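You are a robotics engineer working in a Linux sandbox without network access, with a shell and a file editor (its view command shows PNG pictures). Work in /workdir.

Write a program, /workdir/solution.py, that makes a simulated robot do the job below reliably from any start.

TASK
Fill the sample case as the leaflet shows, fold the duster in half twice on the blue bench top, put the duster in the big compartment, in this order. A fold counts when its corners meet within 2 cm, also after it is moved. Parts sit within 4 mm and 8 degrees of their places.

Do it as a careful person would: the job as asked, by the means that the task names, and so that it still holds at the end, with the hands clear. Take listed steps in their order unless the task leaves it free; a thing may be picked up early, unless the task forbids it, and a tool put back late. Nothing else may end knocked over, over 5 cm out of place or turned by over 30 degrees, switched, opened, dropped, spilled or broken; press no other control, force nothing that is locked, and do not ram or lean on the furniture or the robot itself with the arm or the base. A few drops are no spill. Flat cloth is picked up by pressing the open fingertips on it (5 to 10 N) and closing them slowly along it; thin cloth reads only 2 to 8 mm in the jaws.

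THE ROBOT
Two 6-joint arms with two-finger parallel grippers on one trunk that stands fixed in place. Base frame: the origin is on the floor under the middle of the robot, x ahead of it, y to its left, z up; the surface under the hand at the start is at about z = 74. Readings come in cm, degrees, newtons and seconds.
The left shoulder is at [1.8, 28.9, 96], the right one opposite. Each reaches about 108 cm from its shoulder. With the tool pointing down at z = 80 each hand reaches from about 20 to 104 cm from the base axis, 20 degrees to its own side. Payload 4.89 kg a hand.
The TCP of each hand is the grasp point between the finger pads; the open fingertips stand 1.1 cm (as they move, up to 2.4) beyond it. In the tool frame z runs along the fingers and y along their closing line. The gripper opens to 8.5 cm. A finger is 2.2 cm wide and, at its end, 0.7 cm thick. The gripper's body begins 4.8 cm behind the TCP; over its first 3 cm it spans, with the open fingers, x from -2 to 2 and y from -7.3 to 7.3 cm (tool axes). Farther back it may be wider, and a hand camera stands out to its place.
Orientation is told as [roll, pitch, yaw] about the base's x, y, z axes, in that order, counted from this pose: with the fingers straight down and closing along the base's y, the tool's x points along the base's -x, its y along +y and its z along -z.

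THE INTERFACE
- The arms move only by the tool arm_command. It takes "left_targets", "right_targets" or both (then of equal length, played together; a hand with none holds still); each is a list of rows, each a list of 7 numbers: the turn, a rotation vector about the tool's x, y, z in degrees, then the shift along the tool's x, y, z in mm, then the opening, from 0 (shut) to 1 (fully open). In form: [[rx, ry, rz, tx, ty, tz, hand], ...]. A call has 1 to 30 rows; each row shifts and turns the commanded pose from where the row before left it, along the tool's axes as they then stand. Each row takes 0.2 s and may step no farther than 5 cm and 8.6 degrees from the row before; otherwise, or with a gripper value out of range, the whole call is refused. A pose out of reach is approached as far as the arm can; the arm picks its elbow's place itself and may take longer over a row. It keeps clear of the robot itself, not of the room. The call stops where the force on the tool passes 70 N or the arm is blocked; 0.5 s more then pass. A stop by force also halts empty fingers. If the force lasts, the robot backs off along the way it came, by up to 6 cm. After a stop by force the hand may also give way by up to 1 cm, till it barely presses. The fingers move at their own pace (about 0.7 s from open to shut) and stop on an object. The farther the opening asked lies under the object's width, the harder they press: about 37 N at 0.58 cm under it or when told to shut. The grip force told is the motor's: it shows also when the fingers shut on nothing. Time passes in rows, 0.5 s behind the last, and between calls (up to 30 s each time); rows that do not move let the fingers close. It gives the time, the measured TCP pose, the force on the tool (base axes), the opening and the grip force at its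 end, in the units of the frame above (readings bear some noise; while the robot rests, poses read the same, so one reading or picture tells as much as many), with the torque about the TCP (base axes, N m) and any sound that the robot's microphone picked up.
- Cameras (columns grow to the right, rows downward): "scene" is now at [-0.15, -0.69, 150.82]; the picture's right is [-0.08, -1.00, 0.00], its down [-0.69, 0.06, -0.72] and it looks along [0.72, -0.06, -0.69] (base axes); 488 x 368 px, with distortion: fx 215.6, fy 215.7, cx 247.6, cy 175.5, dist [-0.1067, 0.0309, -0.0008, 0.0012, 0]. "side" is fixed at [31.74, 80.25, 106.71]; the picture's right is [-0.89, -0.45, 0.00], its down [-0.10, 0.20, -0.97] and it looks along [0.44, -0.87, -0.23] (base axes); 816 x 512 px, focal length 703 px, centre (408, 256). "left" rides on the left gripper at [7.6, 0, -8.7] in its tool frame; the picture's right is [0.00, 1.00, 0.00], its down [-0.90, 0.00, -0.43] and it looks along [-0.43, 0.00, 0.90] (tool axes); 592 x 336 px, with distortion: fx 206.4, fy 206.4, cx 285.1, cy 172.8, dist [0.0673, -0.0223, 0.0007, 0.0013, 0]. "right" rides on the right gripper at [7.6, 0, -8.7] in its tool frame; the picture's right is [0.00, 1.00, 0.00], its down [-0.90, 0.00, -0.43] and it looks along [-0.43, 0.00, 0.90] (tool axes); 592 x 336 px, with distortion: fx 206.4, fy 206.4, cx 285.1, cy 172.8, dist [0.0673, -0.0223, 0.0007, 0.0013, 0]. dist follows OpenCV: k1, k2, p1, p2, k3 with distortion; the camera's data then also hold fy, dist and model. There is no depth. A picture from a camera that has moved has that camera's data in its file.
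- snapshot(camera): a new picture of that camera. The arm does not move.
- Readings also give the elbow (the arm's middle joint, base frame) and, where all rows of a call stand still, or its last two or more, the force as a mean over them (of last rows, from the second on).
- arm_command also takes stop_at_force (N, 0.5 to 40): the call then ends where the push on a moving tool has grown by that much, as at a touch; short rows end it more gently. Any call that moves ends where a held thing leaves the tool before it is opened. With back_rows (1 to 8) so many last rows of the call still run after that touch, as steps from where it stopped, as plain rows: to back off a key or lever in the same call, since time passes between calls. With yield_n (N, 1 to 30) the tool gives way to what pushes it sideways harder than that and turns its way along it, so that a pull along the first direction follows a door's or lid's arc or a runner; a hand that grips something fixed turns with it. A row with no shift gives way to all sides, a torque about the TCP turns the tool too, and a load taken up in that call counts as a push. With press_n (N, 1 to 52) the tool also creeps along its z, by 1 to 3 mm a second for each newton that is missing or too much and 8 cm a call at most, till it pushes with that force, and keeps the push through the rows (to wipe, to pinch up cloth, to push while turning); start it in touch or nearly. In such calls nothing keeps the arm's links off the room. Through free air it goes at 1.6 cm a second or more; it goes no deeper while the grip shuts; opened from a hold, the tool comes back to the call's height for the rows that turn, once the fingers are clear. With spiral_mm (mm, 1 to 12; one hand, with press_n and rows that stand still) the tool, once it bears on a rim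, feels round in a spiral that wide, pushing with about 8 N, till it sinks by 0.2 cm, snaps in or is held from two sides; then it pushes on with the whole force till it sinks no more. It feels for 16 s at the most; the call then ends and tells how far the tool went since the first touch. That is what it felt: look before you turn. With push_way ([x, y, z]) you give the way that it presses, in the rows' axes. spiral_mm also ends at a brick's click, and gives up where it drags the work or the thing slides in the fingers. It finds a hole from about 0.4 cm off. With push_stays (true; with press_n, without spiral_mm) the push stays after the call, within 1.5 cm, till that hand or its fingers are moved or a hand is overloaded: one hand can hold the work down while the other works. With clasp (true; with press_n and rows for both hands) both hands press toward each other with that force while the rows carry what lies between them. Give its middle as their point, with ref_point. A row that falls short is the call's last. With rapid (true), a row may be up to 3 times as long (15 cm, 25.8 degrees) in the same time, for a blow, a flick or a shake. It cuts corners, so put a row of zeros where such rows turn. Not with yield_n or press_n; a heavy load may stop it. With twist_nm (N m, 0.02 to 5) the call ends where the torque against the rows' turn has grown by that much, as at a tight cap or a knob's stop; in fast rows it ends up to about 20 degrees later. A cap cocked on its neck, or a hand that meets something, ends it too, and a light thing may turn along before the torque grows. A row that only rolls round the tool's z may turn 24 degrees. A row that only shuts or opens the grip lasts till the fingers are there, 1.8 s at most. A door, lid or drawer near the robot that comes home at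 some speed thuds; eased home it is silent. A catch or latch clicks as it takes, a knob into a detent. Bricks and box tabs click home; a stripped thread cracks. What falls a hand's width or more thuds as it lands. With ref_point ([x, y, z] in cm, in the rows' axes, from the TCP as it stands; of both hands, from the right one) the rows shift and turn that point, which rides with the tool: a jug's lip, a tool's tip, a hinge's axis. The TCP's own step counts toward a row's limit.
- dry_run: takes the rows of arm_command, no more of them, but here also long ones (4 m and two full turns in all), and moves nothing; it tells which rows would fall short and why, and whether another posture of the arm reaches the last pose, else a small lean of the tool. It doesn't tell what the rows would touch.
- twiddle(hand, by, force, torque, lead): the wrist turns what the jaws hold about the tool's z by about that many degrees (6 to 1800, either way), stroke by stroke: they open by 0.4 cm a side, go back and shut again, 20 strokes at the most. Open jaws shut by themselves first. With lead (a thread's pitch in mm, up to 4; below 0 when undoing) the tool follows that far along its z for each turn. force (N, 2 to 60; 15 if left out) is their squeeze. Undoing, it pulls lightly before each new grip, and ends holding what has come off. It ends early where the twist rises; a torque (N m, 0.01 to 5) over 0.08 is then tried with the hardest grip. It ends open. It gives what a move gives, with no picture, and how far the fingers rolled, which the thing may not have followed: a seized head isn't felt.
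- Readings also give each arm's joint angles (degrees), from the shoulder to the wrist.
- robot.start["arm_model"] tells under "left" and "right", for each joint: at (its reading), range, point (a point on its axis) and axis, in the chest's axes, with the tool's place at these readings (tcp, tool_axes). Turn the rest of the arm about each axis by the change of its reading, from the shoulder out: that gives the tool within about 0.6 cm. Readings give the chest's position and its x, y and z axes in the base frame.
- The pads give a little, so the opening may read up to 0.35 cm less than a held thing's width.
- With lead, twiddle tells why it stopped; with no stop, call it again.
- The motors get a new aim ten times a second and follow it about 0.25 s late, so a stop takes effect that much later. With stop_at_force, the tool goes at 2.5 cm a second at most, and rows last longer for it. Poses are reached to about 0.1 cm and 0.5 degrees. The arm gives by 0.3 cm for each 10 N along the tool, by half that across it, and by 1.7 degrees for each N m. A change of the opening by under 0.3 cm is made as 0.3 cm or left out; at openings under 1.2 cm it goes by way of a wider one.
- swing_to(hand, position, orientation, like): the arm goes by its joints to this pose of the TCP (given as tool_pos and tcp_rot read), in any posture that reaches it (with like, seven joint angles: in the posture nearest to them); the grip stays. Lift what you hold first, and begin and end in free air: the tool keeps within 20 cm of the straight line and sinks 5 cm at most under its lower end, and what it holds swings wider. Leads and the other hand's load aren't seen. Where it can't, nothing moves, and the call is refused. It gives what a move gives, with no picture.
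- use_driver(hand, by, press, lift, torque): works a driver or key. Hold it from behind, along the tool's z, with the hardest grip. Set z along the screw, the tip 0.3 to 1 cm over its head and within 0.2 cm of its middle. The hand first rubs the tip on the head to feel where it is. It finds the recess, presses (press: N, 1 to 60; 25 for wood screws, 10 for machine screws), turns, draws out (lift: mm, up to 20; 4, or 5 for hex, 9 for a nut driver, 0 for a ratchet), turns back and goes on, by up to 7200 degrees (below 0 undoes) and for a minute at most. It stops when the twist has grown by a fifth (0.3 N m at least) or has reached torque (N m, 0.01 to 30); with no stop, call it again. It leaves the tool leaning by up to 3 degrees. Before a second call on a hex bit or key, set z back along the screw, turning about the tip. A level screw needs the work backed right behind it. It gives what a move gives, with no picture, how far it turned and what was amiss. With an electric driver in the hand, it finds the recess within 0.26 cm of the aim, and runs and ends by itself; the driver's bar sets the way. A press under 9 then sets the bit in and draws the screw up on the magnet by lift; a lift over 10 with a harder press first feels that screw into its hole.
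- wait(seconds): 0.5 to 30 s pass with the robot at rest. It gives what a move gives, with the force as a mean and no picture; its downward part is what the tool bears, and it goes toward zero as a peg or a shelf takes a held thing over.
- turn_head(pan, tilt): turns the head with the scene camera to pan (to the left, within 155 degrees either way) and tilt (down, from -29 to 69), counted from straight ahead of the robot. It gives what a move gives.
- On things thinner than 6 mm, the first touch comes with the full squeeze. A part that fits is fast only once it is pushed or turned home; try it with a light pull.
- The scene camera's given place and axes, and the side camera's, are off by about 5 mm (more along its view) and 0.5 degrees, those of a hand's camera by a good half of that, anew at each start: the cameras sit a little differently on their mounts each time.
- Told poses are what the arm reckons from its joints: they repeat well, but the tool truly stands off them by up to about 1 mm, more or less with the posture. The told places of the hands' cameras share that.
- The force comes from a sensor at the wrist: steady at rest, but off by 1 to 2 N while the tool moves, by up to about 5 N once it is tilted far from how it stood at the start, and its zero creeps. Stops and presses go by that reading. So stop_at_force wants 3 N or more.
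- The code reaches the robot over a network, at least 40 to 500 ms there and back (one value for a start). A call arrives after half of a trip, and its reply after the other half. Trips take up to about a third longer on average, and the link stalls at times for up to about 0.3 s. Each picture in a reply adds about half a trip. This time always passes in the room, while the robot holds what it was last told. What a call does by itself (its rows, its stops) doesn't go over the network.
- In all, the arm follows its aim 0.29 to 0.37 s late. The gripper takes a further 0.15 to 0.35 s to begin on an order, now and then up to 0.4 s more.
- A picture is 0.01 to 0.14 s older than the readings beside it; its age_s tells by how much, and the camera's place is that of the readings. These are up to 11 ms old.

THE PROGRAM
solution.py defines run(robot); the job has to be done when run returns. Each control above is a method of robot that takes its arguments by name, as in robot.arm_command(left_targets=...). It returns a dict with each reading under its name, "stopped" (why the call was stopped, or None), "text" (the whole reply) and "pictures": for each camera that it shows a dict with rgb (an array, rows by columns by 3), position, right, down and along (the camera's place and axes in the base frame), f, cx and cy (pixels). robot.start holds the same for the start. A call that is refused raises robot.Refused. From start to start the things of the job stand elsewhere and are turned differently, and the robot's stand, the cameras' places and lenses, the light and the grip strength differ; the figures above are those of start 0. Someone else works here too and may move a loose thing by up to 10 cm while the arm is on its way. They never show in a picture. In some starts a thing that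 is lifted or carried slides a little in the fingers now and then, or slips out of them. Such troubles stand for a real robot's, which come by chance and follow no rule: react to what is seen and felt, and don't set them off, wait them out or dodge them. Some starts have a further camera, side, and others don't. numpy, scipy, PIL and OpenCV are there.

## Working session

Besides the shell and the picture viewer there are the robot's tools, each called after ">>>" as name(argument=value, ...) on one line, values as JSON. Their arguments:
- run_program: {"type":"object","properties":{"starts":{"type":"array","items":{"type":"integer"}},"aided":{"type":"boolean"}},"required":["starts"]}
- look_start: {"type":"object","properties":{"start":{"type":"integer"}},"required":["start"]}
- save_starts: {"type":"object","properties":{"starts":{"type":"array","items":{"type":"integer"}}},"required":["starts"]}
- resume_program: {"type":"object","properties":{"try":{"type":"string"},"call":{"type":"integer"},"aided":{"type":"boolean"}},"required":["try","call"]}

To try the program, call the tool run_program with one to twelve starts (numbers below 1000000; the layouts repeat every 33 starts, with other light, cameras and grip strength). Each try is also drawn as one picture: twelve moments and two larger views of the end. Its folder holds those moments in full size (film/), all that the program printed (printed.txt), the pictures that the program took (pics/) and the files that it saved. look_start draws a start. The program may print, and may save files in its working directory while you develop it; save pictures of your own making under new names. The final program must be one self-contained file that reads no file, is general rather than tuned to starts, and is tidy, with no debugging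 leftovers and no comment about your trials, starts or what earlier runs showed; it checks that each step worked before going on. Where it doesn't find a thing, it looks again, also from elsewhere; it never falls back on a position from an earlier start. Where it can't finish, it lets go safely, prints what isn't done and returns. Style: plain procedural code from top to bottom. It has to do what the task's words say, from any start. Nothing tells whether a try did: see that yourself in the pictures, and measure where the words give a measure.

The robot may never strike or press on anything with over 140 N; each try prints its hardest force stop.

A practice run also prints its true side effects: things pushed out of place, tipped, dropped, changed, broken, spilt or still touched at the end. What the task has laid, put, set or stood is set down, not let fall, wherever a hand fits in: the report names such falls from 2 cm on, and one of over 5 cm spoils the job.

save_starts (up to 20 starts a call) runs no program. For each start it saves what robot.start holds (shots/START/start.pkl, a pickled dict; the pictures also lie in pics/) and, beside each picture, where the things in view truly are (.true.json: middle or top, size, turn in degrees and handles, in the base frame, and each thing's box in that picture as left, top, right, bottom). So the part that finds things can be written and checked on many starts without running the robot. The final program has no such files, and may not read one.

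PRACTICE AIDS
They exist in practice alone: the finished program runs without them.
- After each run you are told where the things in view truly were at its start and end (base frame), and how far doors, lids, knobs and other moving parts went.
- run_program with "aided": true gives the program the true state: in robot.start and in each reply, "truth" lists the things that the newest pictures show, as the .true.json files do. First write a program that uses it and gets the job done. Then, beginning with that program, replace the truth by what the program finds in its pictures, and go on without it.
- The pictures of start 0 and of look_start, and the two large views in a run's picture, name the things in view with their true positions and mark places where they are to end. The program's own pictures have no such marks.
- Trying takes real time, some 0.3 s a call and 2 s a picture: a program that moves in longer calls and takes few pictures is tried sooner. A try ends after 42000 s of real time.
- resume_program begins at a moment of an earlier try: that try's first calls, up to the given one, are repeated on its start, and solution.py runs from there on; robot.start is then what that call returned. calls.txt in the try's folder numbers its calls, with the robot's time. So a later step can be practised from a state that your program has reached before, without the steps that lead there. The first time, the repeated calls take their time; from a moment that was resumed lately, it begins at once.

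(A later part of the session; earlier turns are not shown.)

```bash
cd /workdir && cat dev/see.py
```

```text
def placed(frame, points):
    """Points given in a frame (x, y, yaw), in the base frame."""
    points = np.asarray(points, float)
    return frame[:2] + points[..., :1] * heading(frame[2]) + points[..., 1:2] * heading(frame[2] + 90)


def within(frame, points):
    """Points of the base frame, in a frame (x, y, yaw)."""
    return (np.asarray(points, float) - frame[:2]) @ np.stack([heading(frame[2]), heading(frame[2] + 90)], 1)


def raised(points, z):
    points = np.asarray(points, float)
    return np.concatenate([points, np.full_like(points[..., :1], z)], -1)


def rectangle(half):
    return np.array([[1, 1], [-1, 1], [-1, -1], [1, -1]]) * half


def sample(image, pixels):
    pixels = np.asarray(pixels, np.float32)
    return cv2.remap(image, pixels[..., 0], pixels[..., 1], cv2.INTER_LINEAR, borderValue=0)


def corrected(picture, error):
    """The picture with its camera shifted along and turned about the camera's own axes."""
    frame = np.stack([picture[k] for k in ('right', 'down', 'along')], 1)
    turned = frame @ Rotation.from_rotvec(error[3:], degrees=True).as_matrix()
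    return {**picture, 'position': picture['position'] + frame @ error[:3],
            'right': turned[:, 0], 'down': turned[:, 1], 'along': turned[:, 2]}


def balanced(picture, gain):
    """The picture with its colours balanced on the bench top; where that is out of view, by the given gain."""
    colours = plan_view(picture, picture['rgb'], (62, picture['position'][1] - 30), (40, 60), 0.5, BENCH)
    colours = colours.reshape(-1, 3).astype(np.float32)
    blue = colours[(colours[:, 2] > 1.3 * colours[:, 0]) & (colours[:, 2] > 1.15 * colours[:, 1]) & (colours[:, 2] > 80)]
    if len(blue) > 600:
        gain = np.float32(COLOUR['bench'] / np.median(blue, 0))
    colours = picture['rgb'] * gain
    shares = colours / np.maximum(colours.sum(-1, keepdims=True), 1)
    off = {}
    for name, colour in COLOUR.items():
        tones = np.float32([colour, np.minimum(colour, 255 * gain)])
        off[name] = np.minimum(*(np.hypot(shares[..., 0] - tone[0], shares[..., 1] - tone[1])
                                 for tone in tones / tones.sum(1, keepdims=True)))
    return {**picture, 'gain': gain, 'colours': colours, 'light': colours.mean(-1), 'off': off}


def past_fingers(picture, opening):
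    """Marks the pixels of a hand camera's picture that the fingers leave free."""
    rows, columns = np.indices(picture['rgb'].shape[:2])
    below = rows - picture['cy'] - 18
    shown = (below < 0) | (abs(columns - picture['cx']) > 28 + 9 * opening + 1.7 * below)
    shown[:5], shown[-5:], shown[:, :5], shown[:, -5:] = 0, 0, 0, 0
    return np.uint8(shown)


def look(camera):
    picture = corrected(call('snapshot', camera=camera)['pictures'][camera], state['error'][camera])
    picture = balanced(picture, state['gain'][camera])
    state['gain'][camera] = picture['gain']
    return {**picture, 'shown': past_fingers(picture, gap(camera)) if camera in HANDS else np.ones_like(picture['rgb'][..., 0])}


def likeness(picture, name):
    """How much each pixel has the colour of this thing, from 0 to 1."""
    off = dict(picture['off'])
    own = off.pop(name if name in off else 'white')
    dim, bright = {'white': (140, 205), 'remote': (140, 205), 'battery pack': (65, 115), 'foam': (65, 115),
                   'shaded white': (60, 220), 'shaded label': (30, 90)}.get(name, (30, 50))
    return (np.clip(0.5 + (np.min(list(off.values()), 0) - own) / 0.04, 0, 1)
            * np.clip((picture['light'] - dim) / (bright - dim), 0, 1))


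def find_edges(picture, like, ends, reach):
    """Looks across short lines (their ends in pixels, the thing on their right) for the thing's edge.

    Returns the pixels of the edge, and for which of the lines it was found.
    """
    middle, along = ends.mean(1), ends[:, 1] - ends[:, 0]
    outward = along[:, ::-1] * [1, -1] / np.maximum(np.linalg.norm(along, axis=1, keepdims=True), 1e-9)
    steps = np.arange(-reach - 2.5, reach + 2.6, 0.5)
    lines = middle[:, None] + steps[:, None] * outward[:, None]
    colours, inside = sample(picture['colours'], lines), sample(like, lines)
    slope = np.linalg.norm(colours[:, 7:-3] - colours[:, 3:-7], axis=-1)
    drop = inside[:, 1:-9] - inside[:, 9:-1]
    peak = (slope * np.clip(drop, 0, 0.4))[:, 1:-1].argmax(1) + 1
    k = np.arange(len(ends))
    before, top, after = (slope[k, peak + d] for d in (-1, 0, 1))
    offset = steps[peak + 5] + 0.25 * np.clip((after - before) / np.maximum(2 * top - before - after, 1e-6), -2, 2)
    in_view = ((lines > 1) & (lines < np.array(like.shape[::-1]) - 2)).all((1, 2))
    return middle + offset[:, None] * outward, in_view & (drop[k, peak] > 0.2) & (top > 15)


def edge_misses(ends, pixels):
    along = ends[:, 1] - ends[:, 0]
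    rel = pixels - ends.mean(1)
    return (rel[:, 0] * along[:, 1] - rel[:, 1] * along[:, 0]) / np.maximum(np.linalg.norm(along, axis=1), 1e-9)


def robust_fit(misses, x, scale):
    """Least squares that heeds wide misses little. The last misses, one for each unknown, are kept in full."""
    for _ in range(6):
        now = misses(x)
        slopes = np.stack([(misses(x + step) - now) / 1e-3 for step in np.eye(len(x)) * 1e-3], 1)
        weights = 1 / np.sqrt(1 + (now / scale) ** 2)
        weights[-len(x):] = 1
        x = x - np.linalg.lstsq(slopes * weights[:, None], now * weights, rcond=None)[0]
    return x


def cut_up(a, b, count):
    points = np.linspace(a, b, count + 1)
    return np.stack([points[:-1], points[1:]], 1)


# ---------------------------------------------------------------- the case

def pocket(name):
    half = COMPARTMENT if name == 'duster' else (np.array(SIZE[name][:2]) + PLAY) / 2
    return PLACE[name] + rectangle(half)


def foam_edges(empty):
    """The foam's edges round the big compartment and the empty pockets, as short lines in the case's frame."""
    lines = []
    for name in ('duster', *empty):
        corners = pocket(name)
        for k in (3, 0) if name == 'duster' else range(4):
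            a, b = corners[k], corners[(k + 1) % 4]
            lines.append(cut_up(a + 0.25 * unit(b - a), b - 0.25 * unit(b - a), max(4, int(np.linalg.norm(b - a) * 1.2))))
    return np.concatenate(lines)


def fit_case(pictures, case, empty, doubt=0.15):
    """Fits the case, and within the given doubt the camera's error, to the foam's edges.

    Returns the case, the error and the share of the edges in view that lie where they should.
    """
    lines = foam_edges(empty)
    likes = [likeness(picture, 'foam') for picture in pictures]

    def drawn(x):
        return [project(corrected(picture, x[3:]), raised(placed(case + x[:3], lines), FOAM)) for picture in pictures]

    def misses(x):
        return np.concatenate([edge_misses(ends[good], pixels[good]) for ends, (pixels, good) in zip(drawn(x), found)]
                              + [x[:3] / (0.4, 0.4, 0.8), x[3:] / doubt])

    x = np.zeros(9)
    for reach in (7, 3, 2):
        shown = [sample(picture['shown'], ends).all(1) for picture, ends in zip(pictures, drawn(x))]
        found = [find_edges(*given, reach) for given in zip(pictures, likes, drawn(x))]
        found = [(pixels, good & visible) for (pixels, good), visible in zip(found, shown)]
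        x = robust_fit(misses, x, reach / 4)
    return case + x[:3], x[3:], (abs(misses(x)[:-9]) < 0.8).sum() / max(sum(map(np.sum, shown)), 25)


def spot_case(picture):
    """The case's rough place, from the pattern of its foam, and how well that pattern fits."""
    cell, origin, half = 0.4, np.array([45.0, picture['position'][1] - 55]), 54
    grey = plan_view(picture, likeness(picture, 'foam') - np.float32(picture['colours'].max(-1) < 90), origin, (80, 110), cell, FOAM)
    best = (-1.0, None)
    for yaw in range(0, 360, 3):
        pattern = np.zeros((2 * half + 1,) * 2, np.float32)
        for corners, value in [(rectangle(CASE), -1), (rectangle(CASE - 0.7), 1)] + [(pocket(name), -1) for name in PLACE]:
            polygon = placed(np.array([0, 0, yaw]), corners)[:, ::-1] / cell + half
            cv2.fillConvexPoly(pattern, np.int32(polygon * 16), value, shift=4)
        _, score, _, at = cv2.minMaxLoc(cv2.filter2D(grey, -1, pattern / abs(pattern).sum(), borderType=cv2.BORDER_CONSTANT))
        if score > best[0]:
            best = score, np.array([*(origin + cell * np.array(at[::-1])), yaw])
    return best[::-1]


# ---------------------------------------------------------------- the parts
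# A part's pose is the middle of its underside, the bearing of its length, and the rise of its front end in degrees.

def part_axes(part):
    return Rotation.from_euler('yz', [-part[4], part[3]], degrees=True).as_matrix()


def in_hand(part):
    return part[2] > HOVER - 0.8


def shape(name, part):
    """The corners of what stands out of a part, in its own axes.

    That is a stick's body, the battery's label, and the remote's top face (in the hand, its body).
    """
    width, length, height = SIZE[name]
    if name == 'battery pack':
        return raised(rectangle(LABEL), height)
    if name == 'remote':
        return np.concatenate([raised(rectangle((length / 2, width / 2)), z) for z in ((height, 0) if in_hand(part) else (height,))])
    hidden = FOAM - FLOOR if abs(part[2] - FLOOR) < 0.2 and np.linalg.norm(within(state['case'], part[:2]) - PLACE[name]) < 1 else 0
    section = [(0, height - DOME) + heading(angle) * (width / 2, DOME) for angle in range(0, 181, 30)]
    section += [(-width / 2, hidden), (width / 2, hidden)]
    return np.array([(end * length / 2, *corner) for end in (1, -1) for corner in section])


def nudged(part, x):
    return part + [*(part_axes(part) @ x[:3]), *x[3:]]


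def outline(picture, name, part):
    """The part's outline in a picture, as short lines in the part's own axes."""
    corners = shape(name, part)
    pixels = project(picture, part[:3] + corners @ part_axes(part).T)
    hull = cv2.convexHull(np.float32(pixels), returnPoints=False).ravel()
    return np.concatenate([cut_up(corners[a], corners[b], int(np.clip(np.linalg.norm(pixels[a] - pixels[b]) / 3, 1, 8)))
                           for a, b in zip(hull, np.roll(hull, -1))])


def fit_part(picture, name, part, doubt, first=5):
    """Fits a part's pose to its outline; doubt is along, across and up, then in bearing and rise.

    Returns the pose and the share of the outline that lies where it should.
    """
    shade = {'white': 'shaded white'}
    if in_hand(part):
        shade.update({'battery pack': 'shaded label', 'remote': 'shaded white'})
    like = likeness(picture, shade.get(name, name))

    def drawn(x):
        moved = nudged(part, x[:5])
        return project(picture, moved[:3] + lines @ part_axes(moved).T)

    def misses(x):
        return np.concatenate([edge_misses(drawn(x)[good], pixels[good]) - x[5], x / (*doubt, 0.3)])

    fits = []
    for along in (0.0, -0.6, 0.6):
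        x = np.array([along, 0, 0, 0, 0, 0])
        for reach in (first, 3, 2):
            lines = outline(picture, name, nudged(part, x[:5]))
            pixels, good = find_edges(picture, like, drawn(x), reach)
            x = robust_fit(misses, x, reach / 3)
        fits.append((nudged(part, x[:5]), (abs(misses(x)[:-6]) < 1.0).sum() / len(lines)))
    return max(fits, key=lambda fit: fit[1] - abs(fit[0][4] - part[4]) / 100)


def distance_from(picture, name, part):
    """For each pixel, how many pixels it lies outside the part's outline."""
    outside = np.ones(picture['light'].shape, np.uint8)
    pixels = project(picture, part[:3] + shape(name, part) @ part_axes(part).T)
    cv2.fillConvexPoly(outside, cv2.convexHull(np.int32(pixels * 16)), 0, shift=4)
    return cv2.distanceTransform(outside, cv2.DIST_L2, 3)


def filled(picture, name, part):
    """The share of the part's outline that has the part's colour."""
    return cv2.mean(np.uint8(likeness(picture, name) > 0.5), np.uint8(distance_from(picture, name, part) == 0))[0]


def level_at(xy, name):
    """The height of what a part at this place lies on."""
    uv = within(state['case'], xy)
    if (abs(uv) > CASE).any():
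        return BENCH
    sunk = (abs(uv - PLACE['duster']) < COMPARTMENT).all() or np.linalg.norm(uv - PLACE[name]) < 0.5
    return FLOOR if sunk else FOAM


def spot_part(picture, name):
    """The part's pose if this picture shows it on the bench or on the case, else None."""
    masks = [cv2.morphologyEx(np.uint8(likeness(picture, tone) > 0.5), cv2.MORPH_CLOSE, np.ones((3, 3)))
             for tone in ((name, 'white') if name == 'battery pack' else (name,))]
    bench = likeness(picture, 'bench')
    width, length = 2 * LABEL[::-1] if name == 'battery pack' else SIZE[name][:2]
    height = SIZE[name][2] * (1.0 if name == 'battery pack' else 0.6)
    least = 0.55 if name == 'battery pack' else 0.4
    best = (least, None)
    for contour in [contour for mask in masks for contour in cv2.findContours(mask, cv2.RETR_LIST, cv2.CHAIN_APPROX_NONE)[0]]:
        if not 16 < len(contour) < 500:
            continue
        level = level_at(unproject(picture, contour, BENCH + height).mean(0), name)
        middle, sides, angle = cv2.minAreaRect(np.float32(unproject(picture, contour, level + height)))
        if not (0.45 * width < min(sides) < width + 1.6 and 0.7 * length < max(sides) < length + 2.0):
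            continue
        frame = np.array([*middle, angle + 90 * (sides[1] > sides[0])])
        ring = placed(frame, [heading(a) * (np.array(SIZE[name][1::-1]) / 2 + 2.0) for a in range(0, 360, 15)])
        on_bench = sample(bench, project(picture, raised(ring, BENCH))[None])[0] > 0.5
        on_case = (abs(within(state['case'], ring)) < CASE + 0.5).all(1)
        lettering = (abs(within(state['case'], middle) - PLACE['duster']) < (5.5, 1.6)).all() and name not in STICKS[:-1]
        if (on_bench | on_case).mean() < 0.5 or lettering or not (50 < middle[0] < 112 and abs(middle[1]) < 90):
            continue
        part, share = fit_part(picture, name, np.array([*middle, level, frame[2], 0.0]), (1, 1, 0.05, 10, 0.5))
        if DEBUG: print(name, part, share, filled(picture, name, part))
        if share > best[0] and filled(picture, name, part) > least:
            best = share, part
    return best[1]


def seat(name):
    """The part's pose in its pocket."""
    return np.array([*placed(state['case'], PLACE[name]), FLOOR, state['case'][2] + 90, 0.0])


def overflow(picture, name):
    """The cm2 of the part's colour that show outside of where the part would be seen if it sat in its pocket."""
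    pixel = (seat(name)[:3] - picture['position']) @ picture['along'] / picture['f']
    away = distance_from(picture, name, seat(name)) * pixel
    rim = (away > 0.12 + pixel) & (away < 1.0)
    for other in STICKS:
        if other != name:
            rim &= distance_from(picture, other, seat(other)) > 3
    return (likeness(picture, name)[rim] > 0.6).sum() * pixel ** 2


def lies_flat(picture, name):
    """Whether a picture from the side shows the part fully down in its pocket."""
    goal = seat(name)
    if name in STICKS:
        log('   check', filled(picture, name, goal), overflow(picture, name))
        return filled(picture, name, goal) > 0.45 and overflow(picture, name) < 0.12
    part, share = fit_part(picture, name, goal, (1, 1, 0.01, 5, 0.1))
    log('   check', share, within(goal[[0, 1, 3]], part[:2]), part[3] - goal[3])
    return share > 0.7 and (abs(within(goal[[0, 1, 3]], part[:2])) < (0.45, 0.3)).all() and abs(part[3] - goal[3]) < 3
```

```bash
cd /workdir && cat dev/parts.py
```

```text
# ---------------------------------------------------------------- surveying

def empty_pockets():
    return [name for name in PARTS if name not in state['seated']]


def refit_case(picture, stress=()):
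    """Brings the case's place up to date. Returns the picture as it fits the case, or None if the case is not there."""
    case, error, share = fit_case([picture], state['case'], empty_pockets() + list(stress))
    log('   case', case, share, error)
    if share < 0.5 or np.linalg.norm(case[:2] - state['case'][:2]) > 1.5:
        return None
    state['case'] = case
    return corrected(picture, error)


def survey(hand, y, x=69.0, z=112.0):
    """Looks down on the bench from high up, and notes where the case and the loose parts are."""
    park(OTHER[hand])
    travel(hand, leaning(hand, (x, y), z, 0.0, 8.0), opening=JAWS)
    picture = look(hand)
    if state['case'] is None or refit_case(picture) is None:
        case, score = spot_case(picture)
        case, _, share = fit_case([picture], case, empty_pockets())
        log('   spot case', case, score, share)
        if score > 0.45 and share > 0.6:
            state['case'] = case
    if state['case'] is not None:
        for name in empty_pockets():
            part = spot_part(picture, name)
            if part is not None:
                state['parts'][name] = part
    return picture


def hand_for(y):
    return 'left' if y > 8 else 'right'


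def find_case():
    state['case'], last = None, state['case']
    for y in ([] if last is None else [last[1]]) + [-10, 20, -40, 45, 5]:
        survey(hand_for(y), y)
        if state['case'] is not None:
            return True
    state['case'] = last
    return False


def find_part(name):
    for x, dy, z in ((69, -30, 112), (69, 0, 112), (82, -25, 102), (66, -25, 100), (80, 5, 100), (69, -55, 108), (69, 30, 108)):
        if name not in state['parts']:
            y = state['case'][1] + dy
            survey(hand_for(y), y, x, z)
    return state['parts'].get(name)


def calibrate(hand):
    """Finds how the hand's camera sits on its mount, from three views of the case."""
    park(OTHER[hand])
    target = np.array([min(state['case'][0], 78), np.clip(state['case'][1] * SIDE[hand], -10, 60) * SIDE[hand], BENCH])
    pictures = []
    for yaw, distance in ((-75, 30), (0, 42), (75, 30)):
        q = viewing(hand, target, yaw + bearing(target - shoulder(hand)) / 2, distance)
        if q is not None:
            travel(hand, q, opening=JAWS)
            pictures.append(look(hand))
    if pictures:
        case, error, share = fit_case(pictures, state['case'], empty_pockets(), 0.3)
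        log('calibrate', hand, len(pictures), case, error, share)
        if share > 0.7 and abs(error).max() < 1.5:
            state['case'], state['error'][hand] = case, state['error'][hand] + error


# ---------------------------------------------------------------- filling the case
# A hold is the place of a held part in the tool's axes and the tool's pitch against the part.

def hold_of(q, part):
    return axes(q).T @ (part[:3] - q[:3]), heading(q[3]) @ q[4:] - part[4]


def holding(hold, part):
    """The tool's pose that gives a held part this pose."""
    q = pose(part, part[2], part[3], heading(part[3]) * (hold[1] + part[4]))
    q[:3] -= axes(q) @ hold[0]
    return q


def held_part(hand, hold):
    q = where(hand)
    return np.array([*(q[:3] + axes(q) @ hold[0]), q[3], heading(q[3]) @ q[4:] - hold[1]])


def workable(hand, q):
    """Whether the hand can come down to this pose without its camera coming near the leaflet."""
    camera = q[:3] + axes(q) @ CAMERA
    return camera[0] < max(q[0] + 4.5, 101) and all(reachable(hand, p, 80.2) for p in (q, shifted(q, dz=3), drawn_back(q, 9)))


def grasp_yaws(hand, part, pitch, twist=0, roll=0):
    """The yaws with which the hand can take the part, the one that leaves the wrist most room first."""
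    poses = [tips_at(part, part[2], part[3] + twist + flip, 3.0, pitch, roll) for flip in (0, 180)]
    return [q[3] for q in sorted(poses, key=lambda q: abs(posture(hand, q)[4])) if workable(hand, q)]


def hover_shift(pitch):
    """How far beyond its pocket a part has to hover for the camera to see the pocket's near end."""
    return 1.6 if pitch < 15 else 0.0


def insertion(hand, name, pitch):
    """The yaw and the dip with which the hand can put the part in its pocket, or None."""
    for dip in (DIP, -DIP):
        for yaw in grasp_yaws(hand, seat(name), pitch):
            hover = tips_at(seat(name)[:2] + heading(yaw) * hover_shift(pitch), HOVER + 0.5, yaw, 1.2, pitch)
            entry = tips_at(seat(name), FOAM + 1.0, yaw, 1.2, pitch + dip)
            if pitch + dip < 37 and reachable(hand, hover, 80.2) and reachable(hand, entry, 80.2):
                return yaw, dip
    return None


def take(hand, name, part, yaw, pitch, roll=0, rise=0.15):
    """Looks at the part from close by, feels for the surface beside it and grips it. Returns the hold, or None."""
    width, length, _ = SIZE[name]
    twist = np.radians(abs(wrap(yaw - part[3], 180)))
    across_jaws = length if twist > 1 else width
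    opening = min(JAWS, length + 1.2 if twist > 1 else width / np.cos(twist) + 2.2 * np.tan(twist) + 1.6)
    park(OTHER[hand])
    travel(hand, drawn_back(tips_at(part, part[2], yaw, opening, pitch, roll), 9), opening=opening)
    seen = spot_part(look(hand), name)
    log('   seen', seen, 'for', part)
    state['parts'].pop(name, None)
    if seen is None:
        return None
    turn = wrap(seen[3] - part[3], 180)
    if np.linalg.norm(seen[:2] - part[:2]) > 2.0 or abs(turn) > 12:
        state['parts'][name] = seen
        return None
    q = tips_at(seen, seen[2], yaw + turn, opening, pitch, roll)
    go(hand, drawn_back(q, 3.5))
    go(hand, drawn_back(q, 0.5), stop_at_force=4)
    if where(hand)[2] < q[2] + 0.7:
        go(hand, shifted(q, dz=-1.1), step=0.25, stop_at_force=3.5)
    above = where(hand)[2] - q[2]
    log('   touch', above)
    if above > (0.45 if seen[2] == BENCH else 1.0):
        state['hindered'].add(name)
        go(hand, drawn_back(where(hand), 5))
        return None
    q = shifted(q, dz=above + rise + finger_length(across_jaws) - finger_length(opening))
    go(hand, q)
    jaws([hand], 0.0)
    log('   gap', gap(hand))
    if not across_jaws - 0.35 < gap(hand) < across_jaws + (0.6 if twist < 0.1 else 1.5):
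        let_go(hand, opening)
        return None
    return hold_of(where(hand), np.array([*seen[:2], seen[2] + above, q[3], 0.0]))


def let_go(hand, opening):
    jaws([hand], min(opening, JAWS))
    go(hand, shifted(where(hand), dz=3))


def carry(hand, hold, part):
    """Lifts the held part just over the case's rim and brings it to this pose. Returns whether it is still held."""
    width = gap(hand)
    now = held_part(hand, hold)
    height = CARRY if np.linalg.norm(part[:2] - now[:2]) > 3 else HOVER
    if not go(hand, shifted(where(hand), dz=max(height - now[2], 0))):
        go(hand, shifted(holding(hold, part), dz=height - part[2]), holding(hold, part), step=4.0)
    return gap(hand) > width - 0.5


def set_down(hand, hold, name, part):
    """Lays the held part on the bench in this pose, by touch."""
    if carry(hand, hold, part + [0, 0, HOVER - BENCH, 0, 0]):
        q = holding(hold, part)
        if not go(hand, shifted(q, dz=1.2), stop_at_force=4):
            go(hand, shifted(q, dz=-1.0), step=0.25, stop_at_force=3.5)
        state['parts'][name] = part
    let_go(hand, gap(hand) + 1.6)


def free_spot(near, suits, half=(5.5, 3.6)):
    """A pose for a part on a bare piece of the bench that suits the given test, or None."""
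    picture = survey(hand_for(state['case'][1] - 8), state['case'][1] - 8)
    bare = np.uint8((likeness(picture, 'bench') > 0.5) & (picture['light'] > 105)) * picture['shown']
    cloth = np.uint8(likeness(picture, 'yellow') > 0.5)
    cloth = cv2.dilate(cv2.erode(cloth, np.ones((9, 9))), np.ones((35, 35)))
    footprint = np.stack(np.meshgrid(*(np.linspace(-h, h, int(h * 3)) for h in half)), -1)
    spots = [np.array([x, state['case'][1] + dy, BENCH, yaw, 0.0])
             for x in range(66, 92, 2) for dy in range(-56, 42, 2) for yaw in range(0, 180, 30)]
    for spot in sorted(spots, key=lambda spot: np.linalg.norm(spot[:2] - near[0]) + np.linalg.norm(spot[:2] - near[1]) + spot[0]):
        points = placed(spot[[0, 1, 3]], footprint)
        if points[..., 0].min() > 61.5 and sample(bare, project(picture, raised(points, BENCH))).all():
            ways = np.linspace(near, [spot[:2]] * 2, 30)
            if not sample(cloth, project(picture, raised(ways, BENCH + 2))).any() and suits(spot):
                return spot
    return None


def rough_grasp(name, part):
    """Any way to take the part: the hand, its yaw, pitch and roll. None if there is none."""
    twists = (90, 0) if name in state['hindered'] else (0, 15, -15, 30, -30)
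    options = [(twist, pitch, roll) for twist in twists for pitch in range(-35, 36, 5) for roll in (0, 8, -8, 16, -16, 24, -24)]
    for twist, pitch, roll in sorted(options, key=lambda o: twists.index(o[0]) / 2 + abs(o[1]) / 25 + abs(o[2]) / 5):
        for hand in (hand_for(part[1]), OTHER[hand_for(part[1])]):
            for yaw in grasp_yaws(hand, part, pitch, twist, roll):
                return hand, yaw, pitch, roll
    return None


def relay(name, part, suits, half=(5.5, 3.6)):
    """Brings the part to a bare spot that suits the given test. Returns whether it got there."""
    grasp = rough_grasp(name, part)
    state['hindered'].discard(name)
    if grasp is None:
        state['parts'].pop(name, None)
        return False
    hand, yaw, pitch, roll = grasp
    twist = 90 * round(wrap(yaw - part[3], 180) / 90)
    spot = free_spot([part[:2], seat(name)[:2]], lambda spot: grasp_yaws(hand, spot, pitch, twist) and suits(spot), half)
    log('   relay', grasp, spot)
    hold = None if spot is None else take(hand, name, part, yaw, pitch, roll)
    if hold is None:
        return False
    if roll:
        hold = np.array([0, 0, finger_length(gap(hand)) + 0.5]), pitch
    set_down(hand, hold, name, np.array([*spot[:3], grasp_yaws(hand, spot, pitch, twist)[0], 0.0]))
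    if name in state['parts']:
        state['parts'][name] = spot
    return name in state['parts']


def set_upright(name):
    """Rolls a stick that lies on its side back onto its base, holding it by its ends."""
    def rollers(spot):
        return [(hand, yaw) for hand in HANDS[::-1] for yaw in grasp_yaws(hand, spot, 30, 90) if yaw in grasp_yaws(hand, spot, -40, 90)]

    part = find_part(name)
    if part is None or not relay(name, part, rollers, (7.0, 4.5)):
        return
    hand, yaw = rollers(state['parts'][name])[0]
    for first, last in ((-40, 30), (30, -40)):
        hold = take(hand, name, state['parts'][name], yaw, first)
        if hold is None:
            return
        middle = held_part(hand, hold) + [0, 0, 0.6, 0, 0]
        hold = hold_of(where(hand), middle)
        rolled = middle + [0, 0, 0, 0, last - first]
        go(hand, holding(hold, middle + [0, 0, 1.2, 0, 0]), holding(hold, rolled + [0, 0, 1.2, 0, 0]))
        go(hand, holding(hold, rolled), step=0.25, stop_at_force=3.5)
        let_go(hand, JAWS)
        part = np.array([*middle[:2], BENCH, yaw + 90, 0.0])
        yaws = grasp_yaws(hand, part, 0)
        if not yaws or take(hand, name, part, yaws[0], 0) is None:
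            return
        state['parts'][name] = np.array([*where(hand)[:2], BENCH, where(hand)[3], 0.0])
        upright = gap(hand) < ON_ITS_SIDE
        let_go(hand, 3.0)
        if upright:
            return


def dipped(goal, name, dip, inset, z, aside):
    """The part's pose with one end low at the height z, that end lying inset from its place in the pocket."""
    end = -np.sign(dip) * SIZE[name][1] / 2
    low = np.array([*placed(goal[[0, 1, 3]], (end - np.sign(end) * inset, aside)), z, goal[3], dip])
    return nudged(low, np.array([-end, 0, 0, 0, 0]))


def insert(hand, hold, name, yaw, dip):
    """Dips one end of the held part into its pocket, draws it against the pocket's end and levels it.

    Returns 'in', 'lost', or 'held' if the part has to be laid down and taken anew.
    """
    for aside in (0.0, 0.09, -0.09, 0.0):
        goal = seat(name)
        goal[3] = yaw + wrap(goal[3] - yaw, 180)
        if not carry(hand, hold, nudged(goal, np.array([hover_shift(hold[1]), 0, HOVER - FLOOR, 0, 0]))):
            return 'lost'
        picture = look(hand)
        picture['shown'] *= distance_from(picture, name, held_part(hand, hold)) > 12
        picture = refit_case(picture, [name] * 2)
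        if picture is None:
            return 'held'
        part, share = fit_part(picture, name, held_part(hand, hold), (0.5, 0.3, 0.15, 0.3, 2), 9)
        log('   in hand', part_axes(part).T @ (part[:3] - held_part(hand, hold)[:3]), (part - held_part(hand, hold))[3:], share, filled(picture, name, part))
        if share < 0.45 or abs(part[4]) > 10:
            return 'held'
        hold = hold_of(where(hand), part)
        goal = seat(name)
        goal[3] = yaw + wrap(goal[3] - yaw, 180)

        def aim(tilt, inset, z):
            return holding(hold, dipped(goal, name, tilt, inset, z, aside))

        go(hand, aim(dip, 0.4, FOAM + 1.4), aim(dip, 0.4, FOAM + 0.3))
        log('   entry', within(goal[[0, 1, 3]], where(hand)[:2]) - within(goal[[0, 1, 3]], aim(dip, 0.4, FOAM + 0.3)[:2]))
        stopped = go(hand, aim(dip, 0.4, FOAM - 0.45), step=0.25, stop_at_force=3.5)
        log('   dipped', within(goal[[0, 1, 3]], where(hand)[:2]) - within(goal[[0, 1, 3]], aim(dip, 0.4, FOAM + 0.3)[:2]), state['now'][hand + '_wrist_force'])
        if not stopped:
            go(hand, aim(dip, -0.03, FOAM - 0.45), aim(dip / 2, -0.06, FOAM - 0.4))
            log('   half', state['now'][hand + '_wrist_force'])
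            if not go(hand, aim(dip / 4, -0.06, FOAM - 0.4), aim(dip / 100, -0.06, FOAM - 0.3), step=0.2, stop_at_force=6):
                go(hand, aim(dip / 100, -0.03, FLOOR - 0.2), step=0.2, stop_at_force=3.5)
            log('   depth', FOAM - held_part(hand, hold)[2], held_part(hand, hold)[4], state['now'][hand + '_wrist_force'])
            if held_part(hand, hold)[2] < FOAM - 0.25:
                let_go(hand, SIZE[name][0] + 1.0)
                return 'in'
    return 'held'


def sits_well(hand, name, yaw):
    """Looks at the part's pocket from the side, where a part that is not fully down stands out."""
    views = [viewing(hand, seat(name)[:3], turn, 19, aside) for turn in (yaw, yaw + 180) for aside in (13, -13)]
    for q in sorted((q for q in views if q is not None), key=lambda q: abs(wrap(q[3] - yaw)) + q[0])[:2]:
        travel(hand, q)
        picture = look(hand)
        state['seated'].add(name)
        picture = refit_case(picture)
        state['seated'].discard(name)
        if picture is not None and lies_flat(picture, name):
            return True
    return False


def press_home(hand, name, yaw, pitch):
    """Presses lightly with the shut fingers on both ends of a part that lies in its pocket."""
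    for end in (1, -1):
        xy = seat(name)[:2] + end * heading(yaw) * (SIZE[name][1] / 2 - 1.3)
        q = tips_at(xy, FLOOR + SIZE[name][2], yaw, 0.0, pitch)
        if reachable(hand, q):
            travel(hand, shifted(q, dz=6), shifted(q, dz=1.3), opening=0.0)
            go(hand, shifted(q, dz=-0.4), step=0.3, stop_at_force=7)
            log('   pressed', where(hand)[2] - q[2], state['now'][hand + '_wrist_force'])
            go(hand, shifted(q, dz=3), opening=3.0)


def route(name, part):
    """The hand and its pitch that take the part from this pose straight to its pocket, or None."""
    for pitch in (0, 5, 10, -5, 15, -10, 20, -15, 25, -20, -25, 30):
        for hand in HANDS[::-1]:
            if grasp_yaws(hand, part, pitch) and insertion(hand, name, pitch):
                return hand, pitch
    return None


def put_in(name, part):
    """One go at bringing a part to its pocket. Returns whether it sits there."""
    log(name, part, '#%d' % state.get('n', 0), state['now']['time_s'])
    way = route(name, part) if part[2] < BENCH + 0.3 and name not in state['hindered'] else None
    if way is None:
        relay(name, part, lambda spot: route(name, spot))
        return False
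    hand, pitch = way
    log('   way', way, insertion(hand, name, pitch))
    rise = 0.55 - 0.004 * abs(pitch) if name in STICKS else 0.7
    hold = take(hand, name, part, grasp_yaws(hand, part, pitch)[0], pitch, rise=rise)
    if hold is None:
        return False
    origin = held_part(hand, hold)
    if name in STICKS and gap(hand) > ON_ITS_SIDE:
        let_go(hand, 3.0)
        state['parts'][name] = origin
        set_upright(name)
        return False
    yaw, dip = insertion(hand, name, pitch)
    outcome = insert(hand, hold, name, yaw, dip)
    log('   outcome', outcome)
    if outcome == 'held':
        set_down(hand, hold, name, origin)
        find_case()
    if outcome != 'in':
        return False
    if sits_well(hand, name, yaw):
        return True
    press_home(hand, name, yaw, pitch)
    return sits_well(hand, name, yaw)


def fill_case():
    """Puts the parts in, in the leaflet's order. Returns those that it could not."""
    for _ in range(3):
        for name in empty_pockets():
            for _ in range(8):
                part = find_part(name) if state['now']['time_s'] < PATIENCE else None
                if part is None:
                    break
                if put_in(name, part):
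                    state['seated'].add(name)
                    break
        picture = refit_case(survey(hand_for(state['case'][1]), state['case'][1], z=104))
        if picture is not None:
            log('final', [round(filled(picture, name, seat(name)), 2) for name in PARTS])
            state['seated'] = {name for name in state['seated'] if filled(picture, name, seat(name)) > 0.3}
        if not empty_pockets():
            break
    return empty_pockets()
```

```bash
cd /workdir && cat dev/clsee.py
```

```text
# ---------------------------------------------------------------- seeing the duster
# A corner is a dict: its tip, the directions of its two edges, how far each runs straight, and its angle.

def bench_front(picture, y, near=60.0, doubt=10.0):
    """The x of the bench top's front edge."""
    blue = np.median(plan_view(picture, picture['colours'][..., 2], (near - doubt, y - 15), (2 * doubt, 30), 0.05, BENCH), 1)
    return near - doubt + 0.05 * (4 + np.argmax(blue[8:] - blue[:-8]))


def yellow_map(picture):
    """How yellow the bench and what is seen in front of it are, as a plan view, and that view's origin."""
    origin, (red, green, blue) = np.array([40.0, picture['position'][1] - 60]), cv2.split(picture['colours'])
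    yellow = plan_view(picture, np.min([red, green, 2 * green - red + 40], 0) - blue, origin, (75, 120), CELL, BENCH + 0.2)
    return cv2.GaussianBlur(yellow, (0, 0), 1), origin


def floor_map(picture):
    """How yellow the floor looks in front of the bench, from where this picture was taken."""
    floor = cv2.dilate(np.maximum(yellow_map(picture)[0], 0), np.ones((5, 121)))
    floor[int((state['front'] - 41) / CELL):] = 0
    return floor


def cloth_outline(picture, ground=0):
    """The duster's outline as it would lie on the bench, as points STRIDE apart with the cloth on their left, or None."""
    yellow, origin = yellow_map(picture)
    contours = cv2.findContours(np.uint8(yellow - ground > 30), cv2.RETR_EXTERNAL, cv2.CHAIN_APPROX_NONE)[0]
    outlines = [origin + CELL * contour[:, 0, ::-1] for contour in contours if cv2.contourArea(contour) * CELL ** 2 > 50]
    outlines = [points for points in outlines if state['front'] - 8 < points[:, 0].mean() < 108]
    if not outlines:
        return None
    points = max(outlines, key=lambda points: cv2.contourArea(np.float32(points)))
    points = points[::int(np.sign(cv2.contourArea(np.float32(points), True)))]
    points = np.mean([np.roll(points, k, 0) for k in (-1, 0, 1)], 0)
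    run = np.cumsum(np.linalg.norm(points - np.roll(points, 1, 0), axis=1))
    return np.stack([np.interp(np.arange(run[0], run[-1], STRIDE), run, points[:, k]) for k in (0, 1)], 1)


def straight_run(points):
    """The line that these points begin with: a point on it, its direction, and how long they keep to it."""
    count = 8
    while count < len(points) and abs((points[3:count] - points[3]) @ across(unit(points[count] - points[3]))).max() < 0.45:
        count += 1
    first = points[3:min(count, 28)]
    return first.mean(0), unit(first[len(first) // 2:].mean(0) - first[:len(first) // 2].mean(0)), count * STRIDE


def cloth_corners(outline):
    ahead, behind = (np.roll(outline, k, 0) - outline for k in (-10, 10))
    angles = np.degrees(np.arctan2(ahead[:, 0] * behind[:, 1] - ahead[:, 1] * behind[:, 0], (ahead * behind).sum(1))) % 360
    corners = []
    for k in np.flatnonzero((angles < 135) & (angles <= np.min([np.roll(angles, k) for k in range(-6, 7)], 0))):
        around = np.roll(outline, -k, 0)
        (a, u, m), (b, v, n) = straight_run(around[:200]), straight_run(around[:-200:-1])
        tip = a + u * ((b - a) @ across(v)) / (u @ across(v) + 1e-9)
        tip = outline[k] + unit(tip - outline[k]) * min(np.linalg.norm(tip - outline[k]), 0.5)
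        corners.append({'index': k, 'tip': tip, 'edges': (u, v), 'runs': (m, n), 'angle': (bearing(v) - bearing(u)) % 360,
                        'inward': bearing(u + v)})
    return corners


def squareness(corner):
    """How much a corner of the outline looks like one of the duster's own corners lying flat, up to 1."""
    return min(min(corner['runs']) / 6, 1) - max(abs(corner['angle'] - 90) - 8, 0) / 45


def tail_of(outline, direction=180):
    """The corner that sticks out farthest along this bearing, or None."""
    corners = [] if outline is None else cloth_corners(outline)
    return max(corners, key=lambda corner: corner['tip'] @ heading(direction) + 2 * squareness(corner), default=None)


def nearest_corner(outline, xy, radius):
    corners = [] if outline is None else [c for c in cloth_corners(outline) if np.linalg.norm(c['tip'] - xy) < radius]
    return max(corners, key=lambda corner: squareness(corner) - np.linalg.norm(corner['tip'] - xy) / 5, default=None)


def edge_between(left, right):
    """The edge between two points: the frame in its middle, with x pointing into the cloth, and its length."""
    return np.array([*(left + right) / 2, wrap(bearing(left - right) - 90)]), np.linalg.norm(left - right)


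def faces_robot(outline):
    """Whether a whole side of the duster lies straight and faces the robot."""
    corners = [corner for corner in cloth_corners(outline) if squareness(corner) > 0.2]
    for left in corners:
        for right in corners:
            frame, length = edge_between(left['tip'], right['tip'])
            between = np.roll(outline, -left['index'], 0)[:(right['index'] - left['index']) % len(outline) + 1]
            if -2.6 < length - DUSTER < 2 and abs(frame[2]) < 38 and abs(within(frame, between)[:, 0]).max() < 2.5:
                return True
    return False


def boxed(outline):
    """The outline's bounding rectangle: its frame, with x along its length, its sides, and the share that is cloth."""
    middle, sides, angle = cv2.minAreaRect(np.float32(outline))
    frame = np.array([*middle, angle + 90 * (sides[1] > sides[0])])
    return frame, np.sort(sides)[::-1], cv2.contourArea(np.float32(outline)) / np.prod(sides)


def near_edge(outline, folds):
    """The edge by which the duster is to be taken when it is folded this many times."""
    if not folds:
        return edge_between(*(outline[np.argmax(outline @ heading(diagonal))] for diagonal in (135, -135)))
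    frame, sides, _ = boxed(outline)
    if folds == 2 and abs(wrap(frame[2], 180)) > 45:
        frame, sides = frame + (0, 0, 90), sides[::-1]
    frame[2] = wrap(frame[2], 180)
    return np.array([*placed(frame, (-sides[0] / 2, 0)), frame[2]]), sides[1]


def fold_measures(outline):
    """The folded duster's width along the bench's edge, and its depth near each of its two sides."""
    frame = boxed(outline)[0]
    frame[2] = wrap(frame[2], 90)
    depth, side = within(frame, outline).T
    return np.ptp(side), *(np.ptp(depth[abs(side - end) < 2.5]) for end in (side.max(), side.min()))
```

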